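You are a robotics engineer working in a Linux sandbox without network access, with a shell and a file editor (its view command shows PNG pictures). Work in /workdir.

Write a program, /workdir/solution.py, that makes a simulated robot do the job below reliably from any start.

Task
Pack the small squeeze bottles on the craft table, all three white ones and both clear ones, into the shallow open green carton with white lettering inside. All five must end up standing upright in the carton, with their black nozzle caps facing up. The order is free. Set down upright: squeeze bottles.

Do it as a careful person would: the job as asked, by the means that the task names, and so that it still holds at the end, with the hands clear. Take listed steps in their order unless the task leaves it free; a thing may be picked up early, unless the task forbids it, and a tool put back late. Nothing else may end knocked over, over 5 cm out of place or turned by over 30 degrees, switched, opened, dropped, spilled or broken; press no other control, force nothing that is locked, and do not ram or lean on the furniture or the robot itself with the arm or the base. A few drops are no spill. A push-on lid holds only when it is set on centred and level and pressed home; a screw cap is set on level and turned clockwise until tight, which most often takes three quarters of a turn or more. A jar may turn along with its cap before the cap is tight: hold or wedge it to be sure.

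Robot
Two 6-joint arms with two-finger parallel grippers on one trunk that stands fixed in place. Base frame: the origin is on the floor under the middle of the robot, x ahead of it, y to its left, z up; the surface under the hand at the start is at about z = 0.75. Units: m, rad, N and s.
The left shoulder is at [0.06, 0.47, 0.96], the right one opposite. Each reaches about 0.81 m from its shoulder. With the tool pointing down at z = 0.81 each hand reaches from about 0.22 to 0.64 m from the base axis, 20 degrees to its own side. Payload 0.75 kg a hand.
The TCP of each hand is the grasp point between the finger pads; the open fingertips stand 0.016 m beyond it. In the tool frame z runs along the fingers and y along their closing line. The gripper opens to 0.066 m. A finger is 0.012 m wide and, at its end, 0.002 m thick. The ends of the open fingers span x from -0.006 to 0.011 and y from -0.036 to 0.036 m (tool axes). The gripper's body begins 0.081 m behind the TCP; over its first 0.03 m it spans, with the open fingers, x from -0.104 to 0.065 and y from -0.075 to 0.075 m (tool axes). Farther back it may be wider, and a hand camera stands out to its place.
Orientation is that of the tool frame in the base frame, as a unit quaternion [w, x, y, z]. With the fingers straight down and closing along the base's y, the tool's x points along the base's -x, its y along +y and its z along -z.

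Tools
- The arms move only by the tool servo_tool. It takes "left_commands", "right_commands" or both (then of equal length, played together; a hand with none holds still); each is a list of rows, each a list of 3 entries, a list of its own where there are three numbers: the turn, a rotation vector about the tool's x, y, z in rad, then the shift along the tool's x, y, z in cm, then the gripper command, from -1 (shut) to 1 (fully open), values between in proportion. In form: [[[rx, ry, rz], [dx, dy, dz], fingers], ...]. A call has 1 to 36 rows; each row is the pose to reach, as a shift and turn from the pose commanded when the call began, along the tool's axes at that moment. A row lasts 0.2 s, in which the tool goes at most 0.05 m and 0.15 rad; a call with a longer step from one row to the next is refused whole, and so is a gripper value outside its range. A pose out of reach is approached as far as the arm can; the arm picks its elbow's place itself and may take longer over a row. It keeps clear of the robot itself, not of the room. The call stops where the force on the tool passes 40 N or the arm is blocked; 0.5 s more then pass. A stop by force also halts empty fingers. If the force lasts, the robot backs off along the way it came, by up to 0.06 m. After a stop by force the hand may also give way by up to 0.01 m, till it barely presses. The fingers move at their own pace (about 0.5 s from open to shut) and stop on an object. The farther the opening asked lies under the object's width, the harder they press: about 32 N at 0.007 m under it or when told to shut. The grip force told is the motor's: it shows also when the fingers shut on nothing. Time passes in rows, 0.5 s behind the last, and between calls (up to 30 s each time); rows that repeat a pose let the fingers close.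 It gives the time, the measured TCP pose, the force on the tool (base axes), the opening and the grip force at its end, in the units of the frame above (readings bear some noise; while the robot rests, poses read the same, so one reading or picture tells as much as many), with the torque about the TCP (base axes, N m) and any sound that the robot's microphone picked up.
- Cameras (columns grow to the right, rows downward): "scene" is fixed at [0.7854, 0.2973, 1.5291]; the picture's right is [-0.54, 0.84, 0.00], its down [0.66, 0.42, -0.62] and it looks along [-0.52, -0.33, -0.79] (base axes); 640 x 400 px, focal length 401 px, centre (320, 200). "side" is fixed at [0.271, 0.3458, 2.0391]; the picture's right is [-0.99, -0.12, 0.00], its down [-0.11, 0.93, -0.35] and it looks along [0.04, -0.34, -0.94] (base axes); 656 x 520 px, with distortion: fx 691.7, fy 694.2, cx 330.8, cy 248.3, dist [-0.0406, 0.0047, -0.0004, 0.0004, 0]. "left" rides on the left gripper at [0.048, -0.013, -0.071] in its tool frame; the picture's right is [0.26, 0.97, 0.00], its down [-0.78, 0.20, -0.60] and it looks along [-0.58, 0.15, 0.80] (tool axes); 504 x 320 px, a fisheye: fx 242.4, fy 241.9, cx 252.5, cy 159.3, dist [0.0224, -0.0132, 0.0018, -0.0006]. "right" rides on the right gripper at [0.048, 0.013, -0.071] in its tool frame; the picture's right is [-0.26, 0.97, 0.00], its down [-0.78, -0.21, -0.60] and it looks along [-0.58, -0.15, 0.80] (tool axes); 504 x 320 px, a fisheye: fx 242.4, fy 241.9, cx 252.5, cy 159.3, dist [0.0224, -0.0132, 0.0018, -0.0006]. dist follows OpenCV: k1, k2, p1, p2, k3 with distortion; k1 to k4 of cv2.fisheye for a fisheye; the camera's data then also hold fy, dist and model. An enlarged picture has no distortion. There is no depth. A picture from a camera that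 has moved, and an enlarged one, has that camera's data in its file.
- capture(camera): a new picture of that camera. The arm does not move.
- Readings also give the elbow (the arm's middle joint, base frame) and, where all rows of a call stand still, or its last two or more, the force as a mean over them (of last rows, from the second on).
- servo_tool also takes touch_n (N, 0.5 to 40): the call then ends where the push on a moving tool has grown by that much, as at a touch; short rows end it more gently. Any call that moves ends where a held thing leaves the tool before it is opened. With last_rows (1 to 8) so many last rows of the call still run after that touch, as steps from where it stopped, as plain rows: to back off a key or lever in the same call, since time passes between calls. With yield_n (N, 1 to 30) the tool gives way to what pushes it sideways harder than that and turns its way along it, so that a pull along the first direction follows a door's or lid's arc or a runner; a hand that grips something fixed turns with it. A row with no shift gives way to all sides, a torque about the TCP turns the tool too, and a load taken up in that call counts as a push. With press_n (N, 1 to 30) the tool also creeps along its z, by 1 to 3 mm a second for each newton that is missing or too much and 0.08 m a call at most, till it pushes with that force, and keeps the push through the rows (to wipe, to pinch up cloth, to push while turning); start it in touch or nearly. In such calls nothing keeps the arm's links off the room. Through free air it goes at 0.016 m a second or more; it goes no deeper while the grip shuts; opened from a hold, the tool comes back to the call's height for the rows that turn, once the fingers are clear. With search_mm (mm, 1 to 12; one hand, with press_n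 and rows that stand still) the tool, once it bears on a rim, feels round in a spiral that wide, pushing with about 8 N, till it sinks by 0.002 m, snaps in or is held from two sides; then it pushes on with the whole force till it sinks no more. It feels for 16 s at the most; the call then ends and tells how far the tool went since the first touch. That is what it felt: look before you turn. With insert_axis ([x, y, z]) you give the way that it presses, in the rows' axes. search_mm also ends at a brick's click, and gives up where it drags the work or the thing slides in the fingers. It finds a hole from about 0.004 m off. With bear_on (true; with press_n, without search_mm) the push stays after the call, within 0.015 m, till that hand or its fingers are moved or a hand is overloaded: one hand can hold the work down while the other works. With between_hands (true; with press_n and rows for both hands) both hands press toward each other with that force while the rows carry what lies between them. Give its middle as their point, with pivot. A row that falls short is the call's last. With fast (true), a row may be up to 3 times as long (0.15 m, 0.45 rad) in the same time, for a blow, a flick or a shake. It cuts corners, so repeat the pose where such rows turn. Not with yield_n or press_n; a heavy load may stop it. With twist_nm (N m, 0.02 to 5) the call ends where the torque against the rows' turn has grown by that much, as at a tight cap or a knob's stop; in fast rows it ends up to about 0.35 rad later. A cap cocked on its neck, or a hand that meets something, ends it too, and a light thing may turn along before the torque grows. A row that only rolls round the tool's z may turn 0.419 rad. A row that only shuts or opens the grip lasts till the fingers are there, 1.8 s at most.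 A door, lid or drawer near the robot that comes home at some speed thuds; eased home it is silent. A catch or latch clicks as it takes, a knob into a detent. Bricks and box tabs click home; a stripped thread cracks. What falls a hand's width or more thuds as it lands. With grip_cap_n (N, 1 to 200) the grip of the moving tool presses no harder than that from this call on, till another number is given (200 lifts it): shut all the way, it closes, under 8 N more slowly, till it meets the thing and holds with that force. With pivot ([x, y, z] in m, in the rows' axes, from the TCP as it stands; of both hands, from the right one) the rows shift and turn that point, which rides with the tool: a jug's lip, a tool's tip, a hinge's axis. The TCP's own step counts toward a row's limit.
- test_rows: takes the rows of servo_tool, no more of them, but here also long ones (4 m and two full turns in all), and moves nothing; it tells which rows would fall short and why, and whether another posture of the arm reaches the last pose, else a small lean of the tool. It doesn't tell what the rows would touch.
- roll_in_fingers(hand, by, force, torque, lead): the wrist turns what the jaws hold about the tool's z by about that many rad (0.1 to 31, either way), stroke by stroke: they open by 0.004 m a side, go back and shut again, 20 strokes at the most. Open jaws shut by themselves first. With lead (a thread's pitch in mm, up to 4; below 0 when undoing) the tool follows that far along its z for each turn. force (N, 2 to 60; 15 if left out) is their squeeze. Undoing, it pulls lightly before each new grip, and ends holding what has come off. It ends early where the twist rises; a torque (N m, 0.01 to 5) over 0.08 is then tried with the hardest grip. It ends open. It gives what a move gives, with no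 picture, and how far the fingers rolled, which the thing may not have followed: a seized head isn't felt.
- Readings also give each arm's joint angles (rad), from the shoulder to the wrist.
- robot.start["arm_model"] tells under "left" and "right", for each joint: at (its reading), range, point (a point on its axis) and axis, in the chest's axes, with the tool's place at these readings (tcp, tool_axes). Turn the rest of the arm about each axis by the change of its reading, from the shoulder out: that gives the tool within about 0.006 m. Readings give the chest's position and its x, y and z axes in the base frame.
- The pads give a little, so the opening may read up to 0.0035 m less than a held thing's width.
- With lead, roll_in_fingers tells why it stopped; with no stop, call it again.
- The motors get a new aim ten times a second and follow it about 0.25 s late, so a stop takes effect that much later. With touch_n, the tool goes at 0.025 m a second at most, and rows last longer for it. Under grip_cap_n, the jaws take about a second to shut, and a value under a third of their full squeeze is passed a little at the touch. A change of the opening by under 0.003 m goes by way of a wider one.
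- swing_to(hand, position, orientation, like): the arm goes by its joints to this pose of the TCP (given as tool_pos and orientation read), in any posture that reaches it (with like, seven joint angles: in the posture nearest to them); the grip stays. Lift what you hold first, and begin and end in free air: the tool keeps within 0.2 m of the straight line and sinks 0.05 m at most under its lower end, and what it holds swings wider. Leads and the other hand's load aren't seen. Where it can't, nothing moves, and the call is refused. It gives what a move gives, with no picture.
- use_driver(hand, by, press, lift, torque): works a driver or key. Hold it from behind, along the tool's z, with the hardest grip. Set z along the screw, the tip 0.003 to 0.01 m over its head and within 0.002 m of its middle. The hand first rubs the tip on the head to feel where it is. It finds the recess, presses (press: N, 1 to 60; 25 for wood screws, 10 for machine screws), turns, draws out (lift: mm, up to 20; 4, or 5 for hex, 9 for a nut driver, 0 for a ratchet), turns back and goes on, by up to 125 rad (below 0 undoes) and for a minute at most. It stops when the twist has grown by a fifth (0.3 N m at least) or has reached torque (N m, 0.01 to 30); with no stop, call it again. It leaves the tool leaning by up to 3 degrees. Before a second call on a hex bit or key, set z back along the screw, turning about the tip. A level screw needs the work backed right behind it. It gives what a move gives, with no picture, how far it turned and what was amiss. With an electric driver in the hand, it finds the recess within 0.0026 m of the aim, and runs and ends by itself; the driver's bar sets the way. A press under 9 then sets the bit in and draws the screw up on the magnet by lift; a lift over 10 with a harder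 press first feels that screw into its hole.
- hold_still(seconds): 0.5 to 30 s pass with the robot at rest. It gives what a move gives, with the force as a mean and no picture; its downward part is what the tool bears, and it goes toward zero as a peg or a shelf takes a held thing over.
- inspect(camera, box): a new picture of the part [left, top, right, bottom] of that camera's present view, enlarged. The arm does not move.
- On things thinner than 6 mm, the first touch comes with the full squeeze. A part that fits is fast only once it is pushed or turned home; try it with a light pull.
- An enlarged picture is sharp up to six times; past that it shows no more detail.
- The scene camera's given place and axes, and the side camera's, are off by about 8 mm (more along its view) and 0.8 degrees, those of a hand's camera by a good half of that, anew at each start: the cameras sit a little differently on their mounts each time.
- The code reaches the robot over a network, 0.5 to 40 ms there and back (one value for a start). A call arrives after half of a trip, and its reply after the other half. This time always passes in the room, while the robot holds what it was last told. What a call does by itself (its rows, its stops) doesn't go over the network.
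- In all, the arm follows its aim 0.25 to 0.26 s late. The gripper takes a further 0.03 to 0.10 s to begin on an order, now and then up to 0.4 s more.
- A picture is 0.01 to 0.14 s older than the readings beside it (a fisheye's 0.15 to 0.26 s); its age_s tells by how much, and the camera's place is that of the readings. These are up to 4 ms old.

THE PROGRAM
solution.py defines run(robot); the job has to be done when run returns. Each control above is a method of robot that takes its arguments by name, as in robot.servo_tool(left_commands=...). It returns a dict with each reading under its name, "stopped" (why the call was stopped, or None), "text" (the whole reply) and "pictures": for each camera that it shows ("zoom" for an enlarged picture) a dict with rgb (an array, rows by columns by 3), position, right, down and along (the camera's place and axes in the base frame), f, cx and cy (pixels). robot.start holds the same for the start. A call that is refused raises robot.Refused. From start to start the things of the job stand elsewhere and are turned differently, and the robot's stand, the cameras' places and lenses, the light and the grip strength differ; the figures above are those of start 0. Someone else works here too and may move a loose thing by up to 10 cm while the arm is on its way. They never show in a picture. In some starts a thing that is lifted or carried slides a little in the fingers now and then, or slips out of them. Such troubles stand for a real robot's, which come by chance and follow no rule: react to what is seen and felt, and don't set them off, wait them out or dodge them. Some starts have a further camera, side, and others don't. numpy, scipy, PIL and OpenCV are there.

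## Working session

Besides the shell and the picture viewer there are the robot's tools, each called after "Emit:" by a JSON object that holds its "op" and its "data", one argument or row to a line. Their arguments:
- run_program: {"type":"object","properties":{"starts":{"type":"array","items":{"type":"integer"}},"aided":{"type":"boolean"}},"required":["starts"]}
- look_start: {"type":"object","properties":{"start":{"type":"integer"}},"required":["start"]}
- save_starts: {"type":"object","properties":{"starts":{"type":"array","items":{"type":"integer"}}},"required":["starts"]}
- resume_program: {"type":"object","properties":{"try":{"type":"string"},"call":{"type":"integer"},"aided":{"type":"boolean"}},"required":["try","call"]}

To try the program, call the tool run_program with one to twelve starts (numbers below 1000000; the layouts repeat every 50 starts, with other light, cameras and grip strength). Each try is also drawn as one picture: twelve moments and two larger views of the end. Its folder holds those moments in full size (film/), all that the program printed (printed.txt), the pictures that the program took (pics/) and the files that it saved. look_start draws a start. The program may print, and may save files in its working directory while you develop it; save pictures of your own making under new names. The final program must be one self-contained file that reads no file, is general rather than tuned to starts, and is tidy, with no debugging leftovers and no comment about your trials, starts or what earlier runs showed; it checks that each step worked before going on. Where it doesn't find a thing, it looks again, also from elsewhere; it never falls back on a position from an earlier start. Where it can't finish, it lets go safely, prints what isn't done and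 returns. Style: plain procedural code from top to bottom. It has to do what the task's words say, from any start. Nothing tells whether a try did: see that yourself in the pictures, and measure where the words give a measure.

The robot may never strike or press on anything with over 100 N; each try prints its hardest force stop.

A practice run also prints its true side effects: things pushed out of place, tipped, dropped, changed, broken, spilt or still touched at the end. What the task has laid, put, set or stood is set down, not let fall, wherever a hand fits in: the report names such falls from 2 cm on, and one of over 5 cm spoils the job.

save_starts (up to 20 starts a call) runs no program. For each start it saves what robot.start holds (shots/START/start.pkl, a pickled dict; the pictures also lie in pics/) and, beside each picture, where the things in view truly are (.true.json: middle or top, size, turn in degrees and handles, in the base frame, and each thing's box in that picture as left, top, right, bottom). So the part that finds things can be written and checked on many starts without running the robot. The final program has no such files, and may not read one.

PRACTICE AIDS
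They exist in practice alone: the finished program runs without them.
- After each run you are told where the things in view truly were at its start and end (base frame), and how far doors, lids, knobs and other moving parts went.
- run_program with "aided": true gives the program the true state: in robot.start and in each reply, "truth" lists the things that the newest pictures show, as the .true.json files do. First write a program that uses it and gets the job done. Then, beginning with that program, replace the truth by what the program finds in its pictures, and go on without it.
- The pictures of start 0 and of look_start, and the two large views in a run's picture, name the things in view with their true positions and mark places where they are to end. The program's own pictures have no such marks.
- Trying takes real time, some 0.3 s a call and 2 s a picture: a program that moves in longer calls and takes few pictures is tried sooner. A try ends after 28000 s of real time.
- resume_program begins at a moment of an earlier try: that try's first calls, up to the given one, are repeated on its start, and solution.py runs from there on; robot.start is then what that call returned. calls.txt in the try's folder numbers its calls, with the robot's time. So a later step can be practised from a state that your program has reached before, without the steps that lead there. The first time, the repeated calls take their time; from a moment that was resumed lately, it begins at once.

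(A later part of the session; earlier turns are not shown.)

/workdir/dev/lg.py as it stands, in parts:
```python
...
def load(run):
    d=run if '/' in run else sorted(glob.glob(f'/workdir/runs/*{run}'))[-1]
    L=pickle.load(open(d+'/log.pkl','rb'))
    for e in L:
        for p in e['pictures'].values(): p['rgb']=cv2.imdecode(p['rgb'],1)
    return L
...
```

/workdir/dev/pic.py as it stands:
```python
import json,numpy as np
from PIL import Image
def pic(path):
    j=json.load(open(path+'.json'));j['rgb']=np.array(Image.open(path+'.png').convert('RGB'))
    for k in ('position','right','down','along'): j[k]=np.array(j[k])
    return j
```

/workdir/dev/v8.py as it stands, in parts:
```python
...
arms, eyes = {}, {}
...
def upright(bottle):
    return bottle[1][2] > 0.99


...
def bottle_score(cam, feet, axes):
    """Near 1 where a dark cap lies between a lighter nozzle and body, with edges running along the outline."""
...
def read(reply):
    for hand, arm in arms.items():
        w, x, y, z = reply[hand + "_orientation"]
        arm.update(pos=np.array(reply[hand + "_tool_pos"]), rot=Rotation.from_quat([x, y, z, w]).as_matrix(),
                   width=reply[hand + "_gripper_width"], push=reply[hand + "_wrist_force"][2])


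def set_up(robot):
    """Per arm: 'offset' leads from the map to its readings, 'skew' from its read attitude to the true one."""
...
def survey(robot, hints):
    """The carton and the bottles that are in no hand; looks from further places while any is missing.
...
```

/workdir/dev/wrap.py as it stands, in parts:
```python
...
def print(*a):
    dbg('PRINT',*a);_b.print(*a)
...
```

```bash
cd /workdir && sed -n 335,650p dev/v8.py
```

```text
    return np.hsplit(np.concatenate(found), 2)


def same_cap(cam, a, b):
    first, second = (foot + COLLAR * axis - cam["position"] for foot, axis in (a, b))
    return length(np.cross(unit(first), second)) < 0.012


def find_bottles(cam, carton, slopes):
    """Fits of everything like a bottle whose axis rises at about one of the slopes; the best first."""
    fits, distinct = [], []
    for slope in slopes:
        axes = UP[None] if slope in STANDING else turn(np.outer(SPINS, UP)) @ [np.cos(slope), 0, np.sin(slope)]
        feet, axes = dark_caps(cam, carton, axes)
        for guess in best_guesses(cam, feet, axes, 12) if len(feet) else []:
            (foot, axis), score = fit_bottle(cam, guess, resting(guess, guess[0], cam["lean"], 0.1 * cam["lean"], 1))
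            if upright(guess):
                fits.append(((foot, UP), score))
            elif axis[2] < np.sin(slope + 0.16):
                fits.append(((foot, axis), score - 0.1 * abs(axis[2])))
    for bottle, score in sorted(fits, key=lambda fit: -fit[1]):
        if not any(same_cap(cam, bottle, other) for other, _ in distinct):
            distinct.append((bottle, score))
    return distinct


# ---------------------------------------------------------------- the carton in a picture

def carton_outline(cam, carton, pivot, x):
    """Silhouettes of a carton (x, y, yaw) shifted by x[:, :3], with the camera turned about the pivot by x[:, 3:]."""
    rot = turn(x[:, 3:])
    frame = turn(carton[2] * UP).T @ rot
    centre = pivot + (np.r_[carton[:2], TABLE] + x[:, :3] - pivot)[:, None] @ rot
    eye = (cam["position"] - centre) @ frame.transpose(0, 2, 1)
    near = ((eye[..., :2] - WALLS * CARTON) * FACING).sum(-1) > 0
    points = centre + WALLS * CARTON @ frame[:, :2] + np.where(near, 0, RIM - TABLE)[..., None] * frame[:, 2:]
    pixels = project(cam, points)
    along = unit(project(cam, points + 0.001 * FACING[:, ::-1] * [-1, 1] @ frame[:, :2]) - pixels)
    return pixels, along[..., ::-1] * [-1, 1]


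def carton_edges(cam, pixels, normals, reach):
    table = np.nan_to_num(sample(cam["bright"], pixels + (reach + 1) * normals))
    return -contrast(cam["green"], pixels, normals, reach) * table / 15


def carton_score(cam, carton, pivot=TABLE * UP, x=np.zeros((1, 6)), reach=2):
    return np.tanh(carton_edges(cam, *carton_outline(cam, carton, pivot, x), reach) / 1.5).mean(1)


def fit_carton(cam, carton, pivot, spread, grid):
    """The best x for carton_outline, from a grid of guesses and with these standard deviations, and its score."""
    reach = np.clip(0.005 * cam["f"] / length(cam["position"] - np.r_[carton[:2], FLOOR]), 2, 8)

    def score(x, reach):
        return carton_score(cam, carton, pivot, x, reach) - 0.003 * ((x / spread) ** 2).sum(1)

    x = climb(lambda x: score(x, 0.6 * reach), grid[in_batches(lambda x: score(x, reach), grid).argmax()],
              np.minimum(spread, [0.003] * 3 + [0.02] * 3), 2)
    x = snap(functools.partial(carton_outline, cam, carton, pivot), functools.partial(carton_edges, cam), x,
             lambda x: x / spread, (reach, 0.5 * reach + 1, 2))
    return x, carton_score(cam, carton, pivot, x[None])[0]


def find_carton(cam):
    """Tries the carton's outline all around the green parts within reach, since glare may whiten half of it."""
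    xs, ys = np.arange(0.2, 0.7, 0.008), np.arange(-0.36, 0.36, 0.008)
    centres = mesh(xs, ys, [FLOOR])
    ring = np.array([turn(a * UP)[0] * r for a in np.arange(0, 6.2, 0.4) for r in (0.03, 0.06)])
    green = (sample(cam["green"], project(cam, centres[:, None] + ring)) > 6).mean(1)
    seeds = (green > 0.6 * green.max()).reshape(len(xs), -1)
    centres = centres[ndimage.binary_dilation(seeds, iterations=10).ravel()]
    if not len(centres):
        return np.zeros(3), 0
    yaws, shifts = np.radians(range(0, 180, 6)), np.c_[centres[:, :2], np.zeros((len(centres), 4))]
    scores = [carton_score(cam, np.r_[0, 0, yaw], x=shifts, reach=3) for yaw in yaws]
    i, j = np.unravel_index(np.argmax(scores), np.shape(scores))
    x, score = fit_carton(cam, np.r_[centres[j, :2], yaws[i]], np.r_[centres[j, :2], TABLE],
                          np.array([0.05, 0.05, 0.015, 1e-4, 1e-4, 0.3]), np.zeros((1, 6)))
    sight = np.r_[centres[j, :2], FLOOR] + x[:3] @ turn(x[5] * UP) - cam["position"]
    centre = cam["position"] + sight * (FLOOR - cam["position"][2]) / sight[2]
    return np.r_[centre[:2], yaws[i] - x[5]], score


# ---------------------------------------------------------------- moving an arm

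def read(reply):
    for hand, arm in arms.items():
        w, x, y, z = reply[hand + "_orientation"]
        arm.update(pos=np.array(reply[hand + "_tool_pos"]), rot=Rotation.from_quat([x, y, z, w]).as_matrix(),
                   width=reply[hand + "_gripper_width"], push=reply[hand + "_wrist_force"][2])


def set_up(robot):
    """Per arm: 'offset' leads from the map to its readings, 'skew' from its read attitude to the true one."""
    pictures = robot.start["pictures"]
    eyes.clear()
    eyes.update({name: placement(pictures[name]) for name in ("scene", "side") if name in pictures})
    for hand in HANDS:
        shoulder = np.add(robot.start["arm_model"][hand]["point"][1], robot.start["chest position"])
        arms[hand] = dict(shoulder=shoulder, offset=np.zeros(3), skew=np.eye(3), aligned_on=None,
                          opening=FULL, load=None, origin=None, astray=False, parked=False, failures=[])
    read(robot.start)
    for hand, arm in arms.items():
        cam = carried(develop(pictures[hand]), -arm["rot"].T @ arm["pos"], arm["rot"].T)
        arm.update(aim=(arm["pos"], arm["rot"]), mount=placement(carried(cam, mount_shift(cam))))


def attitude(poses):
    rots = Rotation.from_euler("ZXY", poses[..., 3:].reshape(-1, 3) * [1, 1, -1]).as_matrix() * [-1, 1, -1]
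    return rots.reshape(poses.shape[:-1] + (3, 3))


def bearing(hand, points):
    out = points[..., :2] - arms[hand]["shoulder"][:2]
    return np.arctan2(out[..., 1], out[..., 0])


def pose_of(hand, points, rots):
    swerve = (np.arctan2(-rots[..., 0, 1], rots[..., 1, 1]) - bearing(hand, points) + np.pi) % (2 * np.pi) - np.pi
    angles = [bearing(hand, points) + swerve, np.arcsin(np.clip(rots[..., 2, 1], -1, 1)),
              np.arctan2(-rots[..., 2, 0], -rots[..., 2, 2])]
    return np.concatenate([points, np.stack(angles, -1)], -1)


def aim(hand):
    position, rot = arms[hand]["aim"]
    return pose_of(hand, position, rot @ arms[hand]["skew"])


def present_pose(hand):
    arm = arms[hand]
    return pose_of(hand, arm["pos"], arm["rot"] @ arm["skew"])


def shifted(poses, shift):
    return np.concatenate([poses[..., :3] + shift, poses[..., 3:]], -1)


def at_height(poses, z):
    return shifted(poses, (z - poses[..., 2:3]) * UP)


def backed(poses, distance):
    return shifted(poses, -distance * attitude(poses)[..., 2])


def stand_off(poses):
    steepness = np.maximum(-attitude(poses)[..., 2:, 2], 0.1)
    return backed(poses, np.clip((STAND_OFF - poses[..., 2:3]) / steepness, 0, 0.2))


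def beside(hand, swing=0.0, reach=0.23):
    """A pose near the shoulder, swung outward by this angle."""
    shoulder = arms[hand]["shoulder"]
    heading = swing * np.sign(shoulder[1])
    return np.r_[shoulder + turn(heading * UP) @ [reach, 0, 0.1], heading, 0, 0]


def forearm(wrist):
    """The forearm's direction, with the elbow up and the wrist at this place relative to the shoulder."""
    out, slope = unit(wrist), np.arccos(np.minimum(length(wrist) / (2 * LINK), 1))[..., None]
    return out * np.cos(slope) - np.cross(out, unit(np.cross(UP, wrist))) * np.sin(slope)


def parking_place(hand):
    """The pose beside the shoulder in which the arm hides least of the table from the scene camera."""
    shoulder, eye = arms[hand]["shoulder"], eyes["scene"]["position"]
    rays = unit(mesh(np.linspace(0.2, 0.62, 8), np.linspace(-0.36, 0.4, 13), [TABLE, TABLE + 0.1]) - eye)

    def hidden(pose):
        wrist = pose[:3] + WRIST * UP
        joints = np.array([shoulder, wrist - LINK * forearm(wrist - shoulder), wrist, pose[:3]]) - eye
        links = np.linspace(joints[:-1], joints[1:], 8).reshape(-1, 3)
        return ((length(np.cross(rays[:, None], links)) < 0.075) & (rays @ links.T > 0)).any(1).sum()

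    return min((beside(hand, swing, reach) for swing in (1.05, 1.6) for reach in (0.23, 0.4)), key=hidden)


def rows(hand, path):
    arm = arms[hand]
    start, axes = arm["aim"]
    turns = Rotation.from_matrix(axes.T @ attitude(path) @ arm["skew"].T).as_rotvec()
    for before, rotation in zip(turns, turns[1:]):
        if length(rotation - before) > np.pi:
            rotation -= 2 * np.pi * unit(rotation)
    return {hand + "_commands": [[rotation.tolist(), shift.tolist(), 2 * arm["opening"] / FULL - 1]
                                 for rotation, shift in zip(turns, 100 * (path[:, :3] - start) @ axes)]}


def move(robot, hand, pose, step=0.04, hold=0, **options):
    """Goes straight to a pose, easing in and out. False if the robot stopped the move."""
    arm, start = arms[hand], aim(hand)
    change = pose - start
    count = int(np.ceil(1.5 * max(length(change[:3]) / step, np.abs(change[3:]).sum() / 0.145, 1e-3)))
    t = np.minimum(np.arange(1, count + hold + 1) / count, 1)
    arm["parked"] = False
    for path in np.array_split(start + (t * t * (3 - 2 * t))[:, None] * change, int(np.ceil(len(t) / 36))):
        reply = robot.servo_tool(**rows(hand, path), **options)
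        read(reply)
        dbg("move", hand, path[-1], "err", np.round(1000 * (arm["pos"] - path[-1, :3]), 1), "F", reply[hand + "_wrist_force"], "w", arm["width"], [l for l in reply["text"].split("\n") if "out of reach" in l] or "")
        arm["aim"] = path[-1, :3], attitude(path[-1]) @ arm["skew"].T
        if reply["stopped"] or "out of reach" in reply["text"]:
            arm.update(aim=(arm["pos"], arm["rot"]), astray=True)
            return not reply["stopped"] and length(pose[:3] - arm["pos"]) < 0.02
    return True


def settle(robot, hand, pose, tolerance, **options):
    """Goes to a pose and makes up for how far the soft arm trails. False if it is held back."""
    arm = arms[hand]
    for _ in range(3):
        lag = arm["aim"][0] - arm["pos"] if length(pose[:3] - arm["pos"]) < 0.06 else -0.005 * UP
        if not move(robot, hand, shifted(pose, np.clip(lag, -0.015, [0.015, 0.015, 0.03])), 0.025, **options):
            return False
        if length(pose[:3] - arm["pos"]) < tolerance:
            break
    return length(pose[:3] - arm["pos"]) < tolerance + 0.006


def fingers(robot, hand, opening):
    arms[hand]["opening"] = opening
    return move(robot, hand, aim(hand), hold=5 if opening == SHUT else 3, grip_cap_n=SQUEEZE)


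def holding(hand):
    arm = arms[hand]
    if arm["width"] < RADIUS:
        arm["load"] = None
    return arm["load"] is not None


def set_out(robot, hand, pose):
    """From the parking place to a pose, coming down to it from above all the bottles."""
    return all(move(robot, hand, point, 0.048) for point in (beside(hand), at_height(pose, max(pose[2], TRAVEL)), pose))


def regain_posture(robot, hand, pose):
    """After a stop or a move out of reach, brings the arm back to its elbow-up posture."""
    arm = arms[hand]
    rot = attitude(pose) @ arm["skew"].T
    x, y, z, w = Rotation.from_matrix(rot).as_quat()
    try:
        read(robot.swing_to(hand=hand, position=pose[:3].tolist(), orientation=[w, x, y, z], like=ELBOW_UP))
        arm.update(aim=(pose[:3], rot), astray=False)
    except robot.Refused as refusal:
        print(f"The {hand} arm keeps its posture: {refusal}")


def park(robot, hand):
    """Backs out, rises and swings aside, out of the cameras' way. A bottle in the hand stays there."""
    arm = arms[hand]
    if arm["parked"]:
        return
    if aim(hand)[2] < STAND_OFF - 0.01 and not holding(hand):
        move(robot, hand, shifted(stand_off(aim(hand)), 0.015 * UP), 0.02)
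    for _ in range(3):
        if aim(hand)[2] >= TRAVEL or move(robot, hand, at_height(aim(hand), TRAVEL + 0.015)):
            break
    if not holding(hand):
        arm["opening"] = FULL
    ready = beside(hand)
    move(robot, hand, ready, 0.048)
    if arm["astray"]:
        regain_posture(robot, hand, ready)
    arm["parked"] = move(robot, hand, parking_place(hand), 0.048)


# ---------------------------------------------------------------- what an arm can do, and at what cost

def strain(hand, poses):
    """Cost of the arm's posture at each pose: infinite near full stretch, a straight wrist or a joint's end."""
    rot = attitude(poses) @ arms[hand]["skew"].T
    wrist = poses[..., :3] - WRIST * rot[..., 2] - arms[hand]["shoulder"]
    span, link = length(wrist), forearm(wrist)
    hinge = unit(np.cross(link, rot[..., 2]))
    bend, roll, spin = angle(link, rot[..., 2]), angle(hinge, unit(np.cross(UP, wrist))), angle(hinge, rot[..., 1])
    possible = (length(wrist[..., :2]) > 0.1) & (span < SPAN) & (bend > 0.25) & (bend < 2.1) & (roll < 2.2) & (spin < 2.8)
    cost = (np.maximum(span - 0.555, 0) / 0.02) ** 2 + (np.maximum(0.55 - bend, 0) / 0.2) ** 2 + (roll / 1.7) ** 4
    return np.where(possible, cost, np.inf)


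def gripper_balls(hand, opening):
    """Balls (x, y, z, radius in tool axes) that cover the fingers, their rail, the camera and the wrist."""
    balls = []
    for back, side, edge in itertools.product((0.002, 0.014, 0.028, 0.044, 0.062, 0.082), (-1, 1), (-1, 0, 1)):
        r = 0.002 + min(0.28 * back, 0.016)
        balls.append([0.003 + edge * (0.004 + 0.33 * min(back, 0.07) - r / 2), side * (opening / 2 + r), 0.016 - back, r])
    balls += [[x, y, -0.099, 0.018] for x in (-0.018, 0.018) for y in np.linspace(-0.066, 0.066, 7)]
    across = arms[hand]["mount"]["position"][1]
    balls += [[0.051, across, -0.076, 0.016], [0.048, across, -0.097, 0.018]]
    balls += [[-0.078, 0, -0.108, 0.03], [-0.05, 0, -0.13, 0.025]] + [[0, 0, z, 0.045] for z in (-0.14, -0.17, -0.2)]
    return np.array(balls)


def swept(hand, poses, opening):
    """Centres and radii of the gripper's balls all along its way in to each pose."""
    balls = gripper_balls(hand, opening)
    centres = poses[..., None, :3] + balls[:, :3] @ attitude(poses).swapaxes(-1, -2)
    way_out = (stand_off(poses) - poses)[..., None, :3]
    stages = (0, 0.12, 0.25, 0.4, 0.55, 0.75, 1)
    return np.concatenate([centres + t * way_out for t in stages], -2), np.tile(balls[:, 3], len(stages))


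def bottle_gap(balls, bottle):
    (centres, radii), (foot, axis) = balls, bottle
    along = (centres - foot) @ axis
    across = np.sqrt(np.maximum(((centres - foot) ** 2).sum(-1) - along ** 2, 0))
    gaps = [np.hypot(np.maximum(across - r, 0), along - np.clip(along, 0, top))
            for r, top in ((RADIUS, 0.072), (0.012, 0.094), (0.006, 0.123))]
    return (np.min(gaps, 0) - radii).min(-1)


def carton_gap(balls, carton):
    """Clearance from the carton's walls and floor, and from the table."""
    centres, radii = balls
```

```bash
cd /workdir && sed -n 650,955p dev/v8.py
```

```text
    centres, radii = balls
    beyond, z = beyond_walls(carton, centres), centres[..., 2]
    inside = beyond.max(-1) < 0
    walls = np.hypot(np.where(inside, beyond.max(-1), length(np.maximum(beyond, 0))), np.maximum(z - RIM, 0))
    return (np.minimum(walls, z - np.where(inside, FLOOR, TABLE)) - radii).min(-1)


def robot_gap(balls, hand):
    centres, radii = balls
    deck = np.hypot(np.maximum(centres[..., 0] - 0.175, 0), np.maximum(centres[..., 2] - 0.825, 0))
    column = length(centres[..., :2] - arms[hand]["shoulder"][:2]) - 0.09
    return (np.minimum(deck, column) - radii).min(-1)


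def clearance(hand, pose, opening, bottles):
    """The least gap to the mapped bottles on the way in to a pose in the arm's readings."""
    balls = swept(hand, shifted(pose, -arms[hand]["offset"]), opening)
    return min([bottle_gap(balls, bottle) for bottle in bottles], default=1)


def crowding(gap):
    return 50.0 * (gap < 0.003) + 3 * (np.maximum(0.028 - gap, 0) / 0.02) ** 2


def grip_pose(hand, bottle, rots, hold):
    """Pinches a bottle this far from its foot; a lying one with the fingertips just off the table."""
    foot, axis = bottle
    point = foot + (hold - 0.008 * rots[..., 2] @ axis)[..., None] * axis - 0.003 * rots[..., 0]
    return pose_of(hand, point - (0 if upright(bottle) else 0.007 * rots[..., 2]), rots)


def options(bottle, tilts, opening, carton, others, hold=MIDDLE):
    """Costs, extra costs per other bottle, and poses of the grips on a bottle, by hand, tilt to its axis and spin."""
    foot, axis = bottle
    shape = (len(HANDS), len(tilts), len(SPINS))
    costs, blocks, poses = np.zeros(shape), np.zeros((len(others),) + shape), np.zeros(shape + (6,))
    grips = attitude(mesh([0], [0], [0], SPINS, [0], tilts)).reshape(len(SPINS), -1, 3, 3).swapaxes(0, 1)
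    for i, (hand, arm) in enumerate(arms.items()):
        side = unit(np.cross(axis, 0.01 * (foot - arm["shoulder"]) - UP))
        poses[i] = grip_pose(hand, bottle, np.column_stack([np.cross(side, axis), side, axis]) @ grips, hold)
        reached = shifted(poses[i], arm["offset"])
        stops = [shifted(reached, -0.015 * UP), stand_off(reached), at_height(reached, TRAVEL + 0.01)]
        costs[i] = (strain(hand, np.array(stops)).max(0) + 2 * angle(attitude(reached)[..., 2], -UP) ** 2
                    + 0.3 * (reached[..., 3] - bearing(hand, reached)) ** 2 + 1.5 * (tilts[:, None] < 0))
        change = poses[i][..., None, :] - np.reshape(arm["failures"], (-1, 6))
        same_grip, same_place = length(change * [12, 12, 12, 1, 1, 1]) < 0.45, length(change[..., :3]) < 0.04
        costs[i] += 3 * same_grip.sum(-1) ** 2 + same_place.sum(-1)
        possible = np.isfinite(costs[i])
        if not possible.any():
            continue
        balls = swept(hand, poses[i][possible], opening)
        costs[i][possible] += (crowding(carton_gap(balls, carton) + 0.008)
                               + crowding(robot_gap((balls[0] + arm["offset"], balls[1]), hand) + 0.004))
        for n, other in enumerate(others):
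            if 0.02 < apart(bottle, other) < 0.3:
                blocks[n, i][possible] = crowding(bottle_gap(balls, other))
    return costs, blocks, poses


def reachable(robot, hand, poses):
    """Asks the robot whether the arm can follow these mapped poses from its parking place."""
    stops = [aim(hand), beside(hand)] + [shifted(pose, arms[hand]["offset"]) for pose in poses]
    path = np.array([a + (b - a) * t for a, b in zip(stops, stops[1:]) for t in (1 / 3, 2 / 3, 1)])
    try:
        text = robot.test_rows(**rows(hand, path))["text"]
        if "fall short" in text: dbg("UNREACHABLE", text)
        return "fall short" not in text
    except robot.Refused:
        return False


def confirm(robot, hand, take, put):
    """None if the arm can do both halves of a step, else 0 or 1 for the half that it can't."""
    fetch = [] if holding(hand) else [at_height(stand_off(take), TRAVEL), stand_off(take), shifted(take, -0.015 * UP),
                                      at_height(take, TRAVEL + 0.01)]
    if reachable(robot, hand, fetch + [at_height(put, TRAVEL), shifted(put, -0.015 * UP), stand_off(put)]):
        return None
    return int(reachable(robot, hand, fetch))


def held_tilt(hand):
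    x, _, z = arms[hand]["load"][1]
    return np.arctan2(-x, -z)


def held_options(hand, tilts, others):
    """Like options, for the bottle that is in this hand already."""
    costs = np.full((len(HANDS), len(tilts), 1), np.inf)
    costs[HANDS.index(hand), np.abs(tilts - held_tilt(hand)) < 0.12] = 0
    return costs, np.zeros((len(others),) + costs.shape), np.zeros(costs.shape + (6,))


def plan_packing(robot, carton, bottles, misplaced=None):
    """The first step of the cheapest way, over all orders, slots and grips, to pack the standing bottles."""
    loose = [bottle for bottle in bottles if upright(bottle) and (bottle is misplaced or not packed(bottle))]
    fixed = [bottle for bottle in bottles if not any(bottle is other for other in loose)]
    slots = [(foot, UP) for foot in in_carton(carton, SLOTS)]
    slots = [slot for slot in slots if all(body_gap(slot, other) > 0.012 for other in fixed)]
    busy = list(filter(holding, HANDS))
    spots = [(arms[hand]["pos"], UP) for hand in busy] + loose + slots + fixed
    first_slot, first_fixed = len(busy) + len(loose), len(spots) - len(fixed)
    table = ([held_options(hand, TILTS, spots) for hand in busy] + [options(b, TILTS, WIDE, carton, spots) for b in loose]
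             + [options(slot, TILTS, LOOSE, carton, spots) for slot in slots])
    gaps = np.array([[body_gap(a, b) for b in spots] for a in spots])

    @functools.lru_cache(None)
    def ways(spot, present):
        costs, blocks, _ = table[spot]
        costs = costs + blocks[list(present)].sum(0)
        if spot >= first_slot:
            costs = costs + crowding(gaps[spot, list(present)] - 0.004).sum()
        return costs.min(2), costs.argmin(2)

    @functools.lru_cache(None)
    def best(left, filled):
        total, choice = LEFT_OUT * len(left), None
        taken = filled + tuple(range(first_fixed, len(spots)))
        for bottle in left[:1] if left and left[0] < len(busy) else left:
            rest = tuple(n for n in left if n != bottle)
            take, take_spin = ways(bottle, rest + taken)
            for slot in range(first_slot, first_fixed):
                if filled and gaps[slot, list(filled)].min() < 0.016:
                    continue
                put, put_spin = ways(slot, rest + taken)
                i, j = divmod((take + put).argmin(), len(TILTS))
                cost = take[i, j] + put[i, j]
                if cost < min(total, TOO_COSTLY):
                    cost += best(rest, tuple(sorted(filled + (slot,))))[0]
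                    if cost < total:
                        total, choice = cost, ((bottle, (i, j, take_spin[i, j])), (slot, (i, j, put_spin[i, j])))
        return total, choice

    for _ in range(20):
        total, choice = best(tuple(range(first_slot)), ())
        if choice is None:
            break
        hand = HANDS[choice[0][1][0]]
        take, put = (table[spot][2][way] for spot, way in choice)
        dbg("plan", total, hand, take, put)
        fault = confirm(robot, hand, take, put)
        if fault is None:
            return dict(hand=hand, bottle=spots[choice[0][0]], take=take, pinch=PINCHES[0],
                        goal=spots[choice[1][0]], put=put, total=total)
        spot, way = choice[fault]
        table[spot][0][way] = np.inf
        ways.cache_clear()
        best.cache_clear()
    return None


def plan_room(robot, carton, bottles):
    """Like plan_packing, but moves a packed bottle too if that lets more of the others in."""
    step = plan_packing(robot, carton, bottles)
    waiting = sum(upright(bottle) and not packed(bottle) for bottle in bottles) + sum(map(holding, HANDS))
    total = step["total"] if step else LEFT_OUT * waiting
    if total < LEFT_OUT:
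        return step
    others = [plan_packing(robot, carton, bottles, bottle) for bottle in filter(packed, bottles)]
    return min([other for other in others if other and other["total"] < total - TOO_COSTLY],
               key=lambda other: other["total"], default=step)


def plan_aside(robot, carton, bottles, movers, goals, tilts, pinches=PINCHES[:1]):
    """The cheapest step that takes one of the movers (None: the bottle in a hand) to one of the goals, or None."""
    goals = [goal for goal in goals if all(body_gap(goal, other) > 0.04 for other in bottles)]
    puts, choices = [], []
    for goal in goals:
        costs, blocks, _ = options(goal, RAISING, WIDE, carton, bottles)
        onward = 8 * length(middle(goal)[:2] - HANDY) + (0 if upright(goal) else (costs + blocks.sum(0)).min())
        costs, blocks, poses = options(goal, tilts, LOOSE, carton, bottles)
        puts.append((costs + blocks.sum(0) + onward, poses))
    for mover, (hold, opening) in itertools.product(movers, pinches):
        if mover is None:
            costs, blocks, takes = held_options(next(filter(holding, HANDS)), tilts, bottles)
        else:
            costs, blocks, takes = options(mover, tilts, opening, carton, bottles, hold)
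        fetch = costs + blocks.sum(0) + 80 * abs(hold - MIDDLE) + 250 * (WIDE - opening)
        for goal, (leave, poses) in zip(goals, puts):
            for way in np.ndindex(fetch.shape[:2]):
                choices.append((fetch[way].min() + leave[way].min(), dict(
                    hand=HANDS[way[0]], bottle=mover, take=takes[way][fetch[way].argmin()], pinch=(hold, opening),
                    goal=goal, put=poses[way][leave[way].argmin()])))
    refused = []
    for cost, step in sorted(choices, key=lambda choice: choice[0]):
        if cost > TOO_COSTLY or len(refused) > 20:
            break
        if not any(np.array_equal(pose, step[half]) for half in ("take", "put") for pose in refused):
            dbg("aside", cost, step["hand"], step["pinch"], step["bottle"] and np.r_[step["bottle"]], "take", step["take"], "goal", np.r_[step["goal"]], "put", step["put"][3:])
            fault = confirm(robot, step["hand"], step["take"], step["put"])
            if fault is None:
                return step
            refused.append(step["put" if fault else "take"])
    return None


def plan_rescue(robot, carton, bottles, standing, lying):
    """Stands a fallen bottle up, or lays it where that can be done, or takes away a bottle that is in the way."""
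    fallen = [bottle for bottle in bottles if not upright(bottle)]
    step = (plan_aside(robot, carton, bottles, fallen, standing, RAISING)
            or plan_aside(robot, carton, bottles, fallen, lying, TURNING, PINCHES))
    wish = None if step else plan_aside(robot, carton, fallen, fallen, lying, TURNING, PINCHES)
    if wish is None:
        return step
    balls = swept(wish["hand"], wish["take"], wish["pinch"][1])
    blocking = [bottle for bottle in filter(upright, bottles) if bottle_gap(balls, bottle) < 0.015]
    out_of_the_way = [goal for goal in standing if bottle_gap(balls, goal) > 0.03]
    return plan_aside(robot, carton, bottles, blocking, out_of_the_way, TILTS)


def plan(robot, carton, bottles):
    """The next step, or None. What has fallen or can't go straight into the carton goes by a bare spot on the table."""
    fallen = [bottle for bottle in bottles if not upright(bottle)]
    loose = [bottle for bottle in bottles if upright(bottle) and not packed(bottle)]
    busy = list(filter(holding, HANDS))
    step = plan_room(robot, carton, bottles) if busy or not fallen else None
    if step or not (busy or fallen or loose):
        return step
    spots = bare_spots(fixed_view(robot, "scene"), carton)
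    standing = [(spot, UP) for spot in spots]
    directions = turn(np.outer((1.6, 2.4, 3.14, -2.4, -1.6), UP))[:, 0]
    lying = [(spot + RADIUS * UP - MIDDLE * axis, axis) for spot in spots for axis in directions]
    aside = functools.partial(plan_aside, robot, carton, bottles)
    if busy:
        tilts = np.array([held_tilt(busy[0])])
        return aside([None], standing, tilts) or aside([None], lying, tilts)
    if fallen:
        return plan_rescue(robot, carton, bottles, standing, lying) or plan_room(robot, carton, bottles)
    return aside([bottle for bottle in loose if length(bottle[0][:2] - HANDY) > 0.15], standing, TILTS)


# ---------------------------------------------------------------- mapping the table

def fixed_view(robot, name):
    return dict(develop(robot.capture(camera=name)["pictures"][name]), name=name, range=2.0, lean=0.01, **eyes[name])


def hand_view(robot, hand):
    """A picture from the resting hand, placed in the arm's own readings."""
    arm = arms[hand]
    read(robot.hold_still(seconds=0.5))
    cam = dict(develop(robot.capture(camera=hand)["pictures"][hand]), name=hand, range=0.42, lean=0.04, **arm["mount"])
    return carried(cam, arm["pos"], arm["rot"] @ arm["skew"])


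def look_down(robot, hand, spot, distance):
    """Takes an empty hand's picture of a spot on the table and leaves the hand there. None if it can't."""
    arm = arms[hand]
    poses = np.array([np.r_[spot + arm["offset"], bearing(hand, spot), 0, tilt] for tilt in (0.4, 0.6, 0.2, 0)])
    poses = shifted(backed(poses, distance), 0.035 * attitude(poses)[..., 0])
    poses = poses[np.isfinite(strain(hand, poses) + strain(hand, at_height(poses, TRAVEL))) & (poses[:, 2] > STAND_OFF)]
    if holding(hand) or not len(poses) or not set_out(robot, hand, poses[0]):
        return None
    return hand_view(robot, hand)


def align(hand, cam, carton, spread, grid, least):
    """Corrects an arm's offset and skew by where its camera sees the mapped carton."""
    arm = arms[hand]
    x, score = fit_carton(carried(cam, -arm["offset"]), carton, arm["pos"] - arm["offset"], np.array(spread), grid)
    dbg("align", hand, np.round(1000 * x[:3], 1), np.round(np.degrees(x[3:]), 1), score, "offset", np.round(1000 * (arm["offset"] + x[:3]), 1))
    if score > least:
        arm["offset"] = arm["offset"] + x[:3]
        arm["skew"] = arm["rot"].T @ turn(x[3:]) @ arm["rot"] @ arm["skew"]
    return score > least


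def align_arms(robot, carton):
    """Lets each free hand look at the carton, unless it has seen it in this place already."""
    steps, leans = np.arange(-0.052, 0.053, 0.004), (-0.05, 0, 0.05)
    for hand, arm in arms.items():
        for distance in (0.23, 0.29):
            if arm["aligned_on"] is not None and length(arm["aligned_on"] - carton[:2]) < 0.03:
                break
            cam = look_down(robot, hand, np.r_[carton[:2], TABLE], distance)
            if cam and align(hand, cam, carton, [0.02, 0.02, 0.006, 0.05, 0.05, 0.05],
                             mesh(steps, steps, [0], leans, leans, leans), 0.35):
                arm["aligned_on"] = carton[:2]
            park(robot, hand)


def locate_carton(cams):
    """The carton as the first camera with a clear view shows it, or None. The others are moved to agree with it."""
    sightings = [find_carton(cam) for cam in cams]
    dbg("carton", *[x for cam, (seen, score) in zip(cams, sightings) for x in (cam["name"], seen, float(score))])
    carton, best = max(sightings, key=lambda sighting: min(sighting[1], LIKELY))
    for cam, (seen, score) in zip(cams, sightings):
        if cam["name"] in eyes and score > FAINT and length(seen[:2] - carton[:2]) < 0.06:
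            rot = turn(((carton[2] - seen[2] + np.pi / 2) % np.pi - np.pi / 2) * UP)
            cam.update(carried(cam, np.r_[carton[:2], 0] - rot @ np.r_[seen[:2], 0], rot))
            eyes[cam["name"]] = placement(cam)
    return carton if best > FAINT else None


def lookouts(robot):
    """The hands' pictures of the carton, then of more and more of the table."""
    centres = [np.r_[arm["aligned_on"], TABLE] for arm in arms.values() if arm["aligned_on"] is not None]
    visits = [(hand, spot) for spot in centres[:1] for hand in HANDS]
    for hand, spot in visits + [(HANDS[int(spot[1] < 0)], spot) for spot in LOOKOUTS]:
        cam = look_down(robot, hand, spot, 0.3)
        park(robot, hand)
        if cam:
            yield carried(cam, -arms[hand]["offset"])


def searches(robot, cams):
    """Pictures with the slopes to try in them. Leaning comes last, since a standing bottle can look much like it."""
```

```bash
cd /workdir && for f in t41.py t46.py t47.py t48.py t52.py t53.py dev/res_516.py dev/drop2.py dev/noside.py dev/shove.py dev/lg.py dev/sumry.py; do echo "=== $f"; cat $f; done; ls runs | tail -40
```

```text
=== t41.py
import sys,pickle,types,time,re;sys.path.insert(0,'dev')
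import numpy as np
from lg import load
V=types.ModuleType('v');exec(open(sys.argv[1]).read(),V.__dict__)
V.dbg=lambda *a:print('   ',*a) if a[0]=='aside' else None
V.reachable=lambda *a:True
np.set_printoptions(precision=3,suppress=True,linewidth=220)
for run in sys.argv[2:]:
    L=load(run);R=types.SimpleNamespace(start=L[0]);V.arms.clear();V.set_up(R)
    e=[e for e in L if e['call']=='capture' and 'scene' in e['pictures']][-1]
    cam=dict(V.develop(e['pictures']['scene']),name='scene',range=2.0,lean=0.01)
    V.fixed_view=lambda *a:cam
    carton,_=V.find_carton(cam)
    B=[b for b,s in V.find_bottles(cam,carton,V.SLOPES)[:5] if s>0.58]
    print(run,carton,[np.r_[b] for b in B if not V.upright(b)],len(B))
    for k in range(6):
        t=time.time();step=V.plan(R,carton,B)
        if step is None: break
        print('  ->',step['hand'],np.r_[step['bottle']],'to',np.r_[step['goal']],'%.1fs'%(time.time()-t))
        B=[b for b in B if b is not step['bottle']]+[step['goal']]
    print('  packed',sum(map(V.packed,B)),'of',len(B))
=== t46.py
import sys,pickle,types,time,re;sys.path.insert(0,'dev')
import numpy as np
from lg import load
V=types.ModuleType('v');exec(open(sys.argv[1]).read(),V.__dict__)
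V.dbg=lambda *a:None
np.set_printoptions(precision=3,suppress=True,linewidth=220)
L=load(sys.argv[2]);R=types.SimpleNamespace(start=L[0]);V.arms.clear();V.set_up(R)
print([ (t['name'],t) for t in L[-1].get('truth',[]) if 'white squeeze' in t['name']][:3] if L[-1].get('truth') else '')
SL=eval(sys.argv[3])
tgt=np.array([0.21,-0.17])
carton=None
for i,e in enumerate(L):
    if e['call']!='capture' or i<45: continue
    for n,p in e['pictures'].items():
        if n in('scene','side'):
            if not (i<60 or i>505): continue
            cam=dict(V.develop(p),name=n,range=2.0,lean=0.01)
            carton,_=V.find_carton(cam)
        else:
            if i>120: continue
            arm=V.arms[n];V.read(e) if n+'_tool_pos' in e else V.read(L[i-1])
            cam=V.carried(dict(V.develop(p),name=n,range=0.42,lean=0.04,**arm['mount']),arm['pos'],arm['rot'])
        t=time.time();F=V.find_bottles(cam,carton,SL)
        print(i,n,'%.1fs'%(time.time()-t),*['%s %.2f'%(np.r_[b],s) for b,s in F if V.length(V.middle(b)[:2]-tgt)<0.06][:2])
=== t47.py
import sys,pickle,time,types;sys.path.insert(0,'dev')
import numpy as np;np.set_printoptions(precision=3,suppress=True,linewidth=200)
V=types.ModuleType('v');exec(open(sys.argv[1]).read(),V.__dict__)
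V.dbg=lambda *a:None
from lay import things
for n in map(int,sys.argv[2:]):
    class R:
        start=pickle.load(open(f'shots/{n}/start.pkl','rb'));Refused=KeyError
        def capture(camera): return R.start
    V.arms.clear();V.eyes.clear();V.set_up(R);T=things(n)
    B=[(np.r_[t['centre'][:2],V.TABLE],V.UP) for t in T if 'squeeze' in t['name']]
    cams=[V.fixed_view(R,k) for k in V.eyes];c=V.locate_carton(cams)
    out=[]
    for cam in cams:
        F=V.find_bottles(cam,c,V.SLOPES)
        lean=[(b,s) for b,s in F if not V.upright(b)]
        wrong=[(b,s) for b,s in lean if s>0.5 and min(V.apart(b,o) for o in B)<0.035]
        fp=[(b,s) for b,s in lean if min(V.apart(b,o) for o in B)>=0.035][:1]
        out.append('%s up %d wrong %s fp %s'%(cam['name'],sum(s>V.LIKELY for b,s in F if V.upright(b)),['%s %.2f'%(np.r_[b],s) for b,s in wrong],['%.2f z%.1f'%(s,b[1][2]) for b,s in fp]))
    print(n,' | '.join(out),flush=True)
=== t48.py
import sys,pickle,types,time,re;sys.path.insert(0,'dev')
import numpy as np
from lg import load
V=types.ModuleType('v');exec(open(sys.argv[1]).read(),V.__dict__)
V.dbg=lambda *a:None
np.set_printoptions(precision=3,suppress=True,linewidth=220)
for run in sys.argv[2:]:
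    L=load(run);R=types.SimpleNamespace(start=L[0]);V.arms.clear();V.eyes.clear();V.set_up(R)
    for name in ('scene','side'):
        E=[e for e in L if e['call']=='capture' and name in e['pictures']]
        if not E: continue
        cam=dict(V.develop(E[-1]['pictures'][name]),name=name,range=2.0,lean=0.01)
        carton,_=V.find_carton(cam)
        F=V.find_bottles(cam,carton,V.SLOPES)
        print(run,name,[round(float(s),2) for b,s in F if V.upright(b)][:6],['%s %.2f'%(np.r_[b],s) for b,s in F if not V.upright(b) and s>0.6],flush=True)
=== t52.py
import sys,pickle,types,glob,re,os;sys.path.insert(0,'dev')
import numpy as np
from pic import pic
np.set_printoptions(precision=3,suppress=True,linewidth=220)
V=types.ModuleType('v');exec(open('dev/v8.py').read(),V.__dict__)
V.dbg=lambda *a:None
def allfits(cam,carton,slopes):
    fits=[]
    for slope in (None,)+slopes:
        axes=V.UP[None] if slope is None else V.turn(np.outer(V.SPINS,V.UP))@[np.cos(slope),0,np.sin(slope)]
        feet,axes=V.dark_caps(cam,carton,axes)
        for guess in V.best_guesses(cam,feet,axes,12) if len(feet) else []:
            b,s=V.fit_bottle(cam,guess,V.resting(guess,guess[0],cam['lean'],0.1*cam['lean'],1))
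            fits.append((slope,b,float(s)))
    return fits
out=[]
for d in sys.argv[2:]:
    sides=sorted(int(os.path.basename(f).split('_')[0]) for f in glob.glob(d+'/pics/*_side.png'))
    sv=[n-1 for n in sides if n and os.path.exists(d+'/pics/%03d_scene.png'%(n-1))]
    sv=sv[::2] if len(sv)<12 else sv[::2]
    for n in sv:
        cam=dict(V.develop(pic(d+'/pics/%03d_scene'%n)),name='scene',range=2.0,lean=0.01)
        carton,_=V.find_carton(cam);F=allfits(cam,carton,V.SLOPES)
        out.append((d,n,carton,cam['position'],F));pickle.dump(out,open(sys.argv[1],'wb'))
=== t53.py
import pickle,numpy as np,types
np.set_printoptions(precision=3,suppress=True,linewidth=220)
V=types.ModuleType('v');exec(open('dev/v8.py').read(),V.__dict__)
O=pickle.load(open('o0.pkl','rb'))+pickle.load(open('o1.pkl','rb'));print(len(O))
for d,n,c,pos,F in O:
    cam=dict(position=pos);seen=[]
    for sl,b,s in sorted(F,key=lambda f:-(f[2]-(f[0] is not None)*0.1*abs(f[1][1][2]))):
        if sl is not None and b[1][2]>0.927: continue
        if any(V.same_cap(cam,b,o) for o in seen): continue
        seen.append(b)
        if sl is not None and s>0.62:
            up=max([t for k,o,t in F if k is None and V.same_cap(cam,b,o)],default=0)
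            print(d[5:],n,sl,np.r_[b],'raw %.2f up %.2f'%(s,up))
=== dev/res_516.py

def set_up(robot):
    arms.update({'left':{'shoulder':np.array([0.0601, 0.47, 0.96]),'offset':np.array([0.0, 0.0, 0.0]),'skew':np.array([[1.0, 0.0, 0.0], [0.0, 1.0, 0.0], [0.0, 0.0, 1.0]]),'aligned_on':None,'opening':0.066,'load':None,'origin':None,'astray':False,'parked':False,'failures':[],'pos':np.array([0.3752, 0.1841, 0.9845]),'rot':np.array([[-0.9999680010239673, 3.199897603276696e-05, -0.00799974400819174], [-3.199897603276696e-05, 0.9999680010239673, 0.00799974400819174], [0.00799974400819174, 0.00799974400819174, -0.9999360020479346]]),'width':0.0659,'aim':(np.array([0.3752, 0.1841, 0.9845]),np.array([[-0.9999680010239673, 3.199897603276696e-05, -0.00799974400819174], [-3.199897603276696e-05, 0.9999680010239673, 0.00799974400819174], [0.00799974400819174, 0.00799974400819174, -0.9999360020479346]]),),'mount':{'position':np.array([0.041295071357716505, -0.013454928642283467, -0.0639928394291383]),'right':np.array([0.2548449041630668, 0.9669449041630668, -0.0007260407666954657]),'down':np.array([-0.776550331189402, 0.2041496688105981, -0.5960172026495154]),'along':np.array([-0.5761370516143485, 0.15256294838565168, 0.8029629035870853])}},'right':{'shoulder':np.array([0.0601, -0.47, 0.96]),'offset':np.array([0.0, 0.0, 0.0]),'skew':np.array([[1.0, 0.0, 0.0], [0.0, 1.0, 0.0], [0.0, 0.0, 1.0]]),'aligned_on':None,'opening':0.066,'load':None,'origin':None,'astray':False,'parked':False,'failures':[],'pos':np.array([0.3488, -0.6912, 1.0433]),'rot':np.array([[-0.9996061252521696, 0.0023072662893199956, -0.027969105824347855], [0.0016914621150474147, 0.9997560775673334, 0.022020997322851326], [0.028013091836795893, 0.021965015125190186, -0.9993662015479076]]),'width':0.066,'aim':(np.array([0.3488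, -0.6912, 1.0433]),np.array([[-0.9996061252521696, 0.0023072662893199956, -0.027969105824347855], [0.0016914621150474147, 0.9997560775673334, 0.022020997322851326], [0.028013091836795893, 0.021965015125190186, -0.9993662015479076]]),),'mount':{'position':np.array([0.05054424792915846, 0.009220746752532667, -0.07322872731471401]),'right':np.array([-0.25645256828328583, 0.9665839401070457, -0.000653412614788501]),'down':np.array([-0.7755967236418817, -0.2062021273235111, -0.5965341775315448]),'along':np.array([-0.5767271683604612, -0.15253579841610365, 0.8026023258603763])}}});eyes.update({'scene':{'position':np.array([0.1662, -0.8118, 1.664]),'right':np.array([0.9936, -0.1126, 0.0]),'down':np.array([-0.0734, -0.6473, -0.7587]),'along':np.array([0.0855, 0.7538, -0.6515])},'side':{'position':np.array([0.1593, -0.1264, 1.8942]),'right':np.array([0.6571, -0.7538, 0.0]),'down':np.array([-0.7452, -0.6497, -0.1501]),'along':np.array([0.1131, 0.0986, -0.9887])}})
    read(robot.hold_still(seconds=0.5))
    for arm in arms.values(): arm["aim"]=(arm["pos"],arm["rot"])
=== dev/drop2.py

# ---- dev: induced drops at the top of the lift
_pk0=pick;_N=[0]
def pick(robot,step,carton,bottles):
    ok=_pk0(robot,step,carton,bottles);hand=step['hand']
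    if not ok or not packed(step['goal']) or not upright(step['bottle']): return ok
    _N[0]+=1
    rng=np.random.default_rng(int(robot.start['pictures']['scene']['rgb'].sum())+_N[0])
    if _N[0] in (2,5):
        a=rng.uniform(0,6.28);p=aim(hand);R=turn(0.45*np.array([np.cos(a),np.sin(a),0]))@attitude(p)
        move(robot,hand,pose_of(hand,p[:3]-0.02*UP,R),0.035);dbg('RECOVER induced drop',a)
        fingers(robot,hand,0.05);fingers(robot,hand,SHUT);arms[hand]['load']=None
        return False
    return ok
ROUNDS=22
=== dev/noside.py

# ---- dev: no side camera
_run2=run
def run(robot):
    robot.start['pictures'].pop('side',None)
    _run2(robot)
=== dev/shove.py

# ---- dev: maps that are out of date, as if somebody had moved a thing after the survey
_sv=survey;_S=[0]
def survey(robot,hints):
    carton,bottles=_sv(robot,hints);_S[0]+=1
    rng=np.random.default_rng(int(robot.start['pictures']['scene']['rgb'].sum())+_S[0])
    a=rng.uniform(0,6.28);d=rng.uniform(0.015,0.1)*np.array([np.cos(a),np.sin(a),0])
    if carton is None or all(map(packed,bottles)): return carton,bottles
    if _S[0]==2:
        dbg('RECOVER shove carton',d)
        return carton+d,[(b[0]+d,b[1]) if packed(b) else b for b in bottles]
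    if _S[0]==5:
        dbg('RECOVER shove bottles',d)
        return carton,[b if packed(b) else (b[0]+d,b[1]) for b in bottles]
    return carton,bottles
=== dev/lg.py
import pickle,cv2,glob,numpy as np
np.set_printoptions(precision=4, suppress=True, linewidth=200)
def load(run):
    d=run if '/' in run else sorted(glob.glob(f'/workdir/runs/*{run}'))[-1]
    L=pickle.load(open(d+'/log.pkl','rb'))
    for e in L:
        for p in e['pictures'].values(): p['rgb']=cv2.imdecode(p['rgb'],1)
    return L
STD=('time','left_','right_','chest','left joints','right joints')
def notes(L):
    for i,e in enumerate(L):
        x=[l for l in e['text'].split('\n') if not l.startswith(STD) and l!='taken' and 'times; it has' not in l]
        if x or e['stopped']: print(i+1,e.get('time'),e['call'],e['stopped'],' | '.join(x)[:260])
if __name__=='__main__':
    import sys; notes(load(sys.argv[1]))
=== dev/sumry.py
import sys,glob,re,numpy as np
for d in sorted(glob.glob(f'/workdir/runs/{sys.argv[1]}_start*')):
    T=open(d+'/dbg.txt').read().split('\n')
    ev=[l[:170] for l in T if re.search('FAILED|DISTURBED|STOPPED|UNREACH|Traceback|Error|out of reach|RECOVER',l)]
    looks=[max(float(x) for x in re.findall(r'\] (-?\d\.\d\d)',l)) for l in T if ' look ' in l]
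    held=[float(l.split('] ')[-1].split()[0]) for l in T if re.search(r'#\d+ held ',l)]
    slides=[np.abs(np.array(l.split('[')[1].split(']')[0].split(),float)).max() for l in T if re.search(r'#\d+ held ',l)]
    H=[float(T[i].split(' h ')[1]) for i in range(len(T)-2) if ' down ' in T[i] and ' down ' not in T[i+2]]
    cams=[l.split()[3] for l in T if ' bottle ' in l and l.split()[2]=='bottle']
    print(d.split('/')[-1],T[-2].split()[0],'plans',sum(' plan ' in l for l in T),'look min %.2f held min %.2f slide %.1f'%(min(looks+[9]),min(held+[9]),max(slides+[0])),'h',np.round(H).astype(int).tolist(),'cams',{c:cams.count(c) for c in set(cams)})
    for l in ev[:int(sys.argv[2]) if len(sys.argv)>2 else 6]: print('     ',l)
016_start200
016_start500
016_start510
016_start516
017_start550
017_start553
017_start556
017_start559
017_start562
017_start566
018_start200
018_start500
018_start516
018_start553
018_start562
018_start566
019_start516
020_start516
021_start516
022_start559
023_start601
023_start604
023_start607
023_start611
023_start614
023_start618
024_start20
024_start21
024_start22
024_start23
024_start24
024_start25
025_start26
025_start27
025_start28
025_start29
025_start30
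025_start31
025_start32
025_start33
```

```bash
cd /workdir && cat > t54.py <<'E'
import sys,pickle,types,time,resource,glob,os;sys.path.insert(0,'dev')
import numpy as np
from pic import pic
np.set_printoptions(precision=3,suppress=True,linewidth=220)
V=types.ModuleType('v');exec(open(sys.argv[1]).read(),V.__dict__)
V.dbg=lambda *a:print('   ',*a)
n,run=sys.argv[2],sys.argv[3]
d=f'runs/{run}_start{n}'
sides=sorted(int(os.path.basename(f).split('_')[0]) for f in glob.glob(d+'/pics/*_side.png'))
sv=[k-1 for k in sides if k and os.path.exists(d+'/pics/%03d_scene.png'%(k-1))]
print(sv)
sv=eval('sv'+sys.argv[4])
V.align_arms=lambda *a:None
V.lookouts=lambda r:iter(())
V.zoomed_score=lambda r,cam,b:V.bottle_score(cam,b[0][None],b[1][None])[0]
for k in sv:
    P=dict(scene=k,side=k+1)
    class R:
        start=pickle.load(open(f'shots/{n}/start.pkl','rb'));Refused=KeyError
        def capture(camera): return dict(pictures={camera:pic(d+'/pics/%03d_%s'%(P[camera],camera))})
        def test_rows(**k): return dict(text='')
    V.set_up(R);V.arms['left']['failures']=[np.zeros(6)]
    t=time.time();c,B=V.survey(R,[]);print(k,'n',len(B),'packed',sum(map(V.packed,B)),'fallen',sum(not V.upright(b) for b in B),'%.1fs'%(time.time()-t),resource.getrusage(resource.RUSAGE_SELF).ru_maxrss//1024)
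E
(python t54.py dev/v8.py 33 025 '[::5]' > o0.txt 2>&1 &) ; python t54.py dev/v8.py 31 025 '[:]'; sleep 20; cat o0.txt
```

```text
[8, 56, 106]
    carton scene [0.462 0.043 1.059] 0.8347681164741516 side [0.464 0.049 1.067] 0.8057000041007996
    bottle scene [0.319 0.392 0.75 ]  0.84223256992127 0.84223256992127
    bottle scene [0.272 0.074 0.75 ]  0.8297331530572016 0.8297331530572016
    bottle scene [ 0.291 -0.236  0.75 ]  0.8008554704911017 0.8008554704911017
    bottle scene [0.513 0.271 0.75 ]  0.7689044896795643 0.7689044896795643
    bottle scene [ 0.299 -0.009  0.75 ]  0.7590222081795353 0.7590222081795353
8 n 5 packed 0 fallen 0 10.7s 204
    carton scene [0.462 0.043 1.055] 0.834224283695221 side [0.464 0.049 1.069] 0.8059422373771667
    bottle scene [0.272 0.074 0.75 ]  0.8303028448162632 0.8303028448162632
    bottle scene [ 0.292 -0.236  0.75 ]  0.7908529487817705 0.7908529487817705
    bottle scene [0.31  0.386 0.765] [-0.931 -0.365  0.026] 0.7849816553276023 0.7849816553276023
    bottle scene [0.513 0.271 0.75 ]  0.7765560637187194 0.7765560637187194
    bottle scene [ 0.299 -0.009  0.75 ]  0.7641072837048728 0.7641072837048728
56 n 5 packed 0 fallen 1 11.1s 209
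    carton scene [0.462 0.043 1.058] 0.8394875526428223 side [0.464 0.049 1.069] 0.8065230250358582
    bottle scene [0.272 0.074 0.75 ]  0.83198857062988 0.83198857062988
    bottle scene [0.38  0.29  0.767] [ 0.034 -0.999 -0.014] 0.8033425064817878 0.8033425064817878
    bottle scene [ 0.291 -0.236  0.75 ]  0.7976218461524376 0.7976218461524376
    bottle scene [0.513 0.271 0.75 ]  0.7775129704803255 0.7775129704803255
    bottle scene [ 0.299 -0.009  0.75 ]  0.7578202067128218 0.7578202067128218
106 n 5 packed 0 fallen 1 10.5s 212
```

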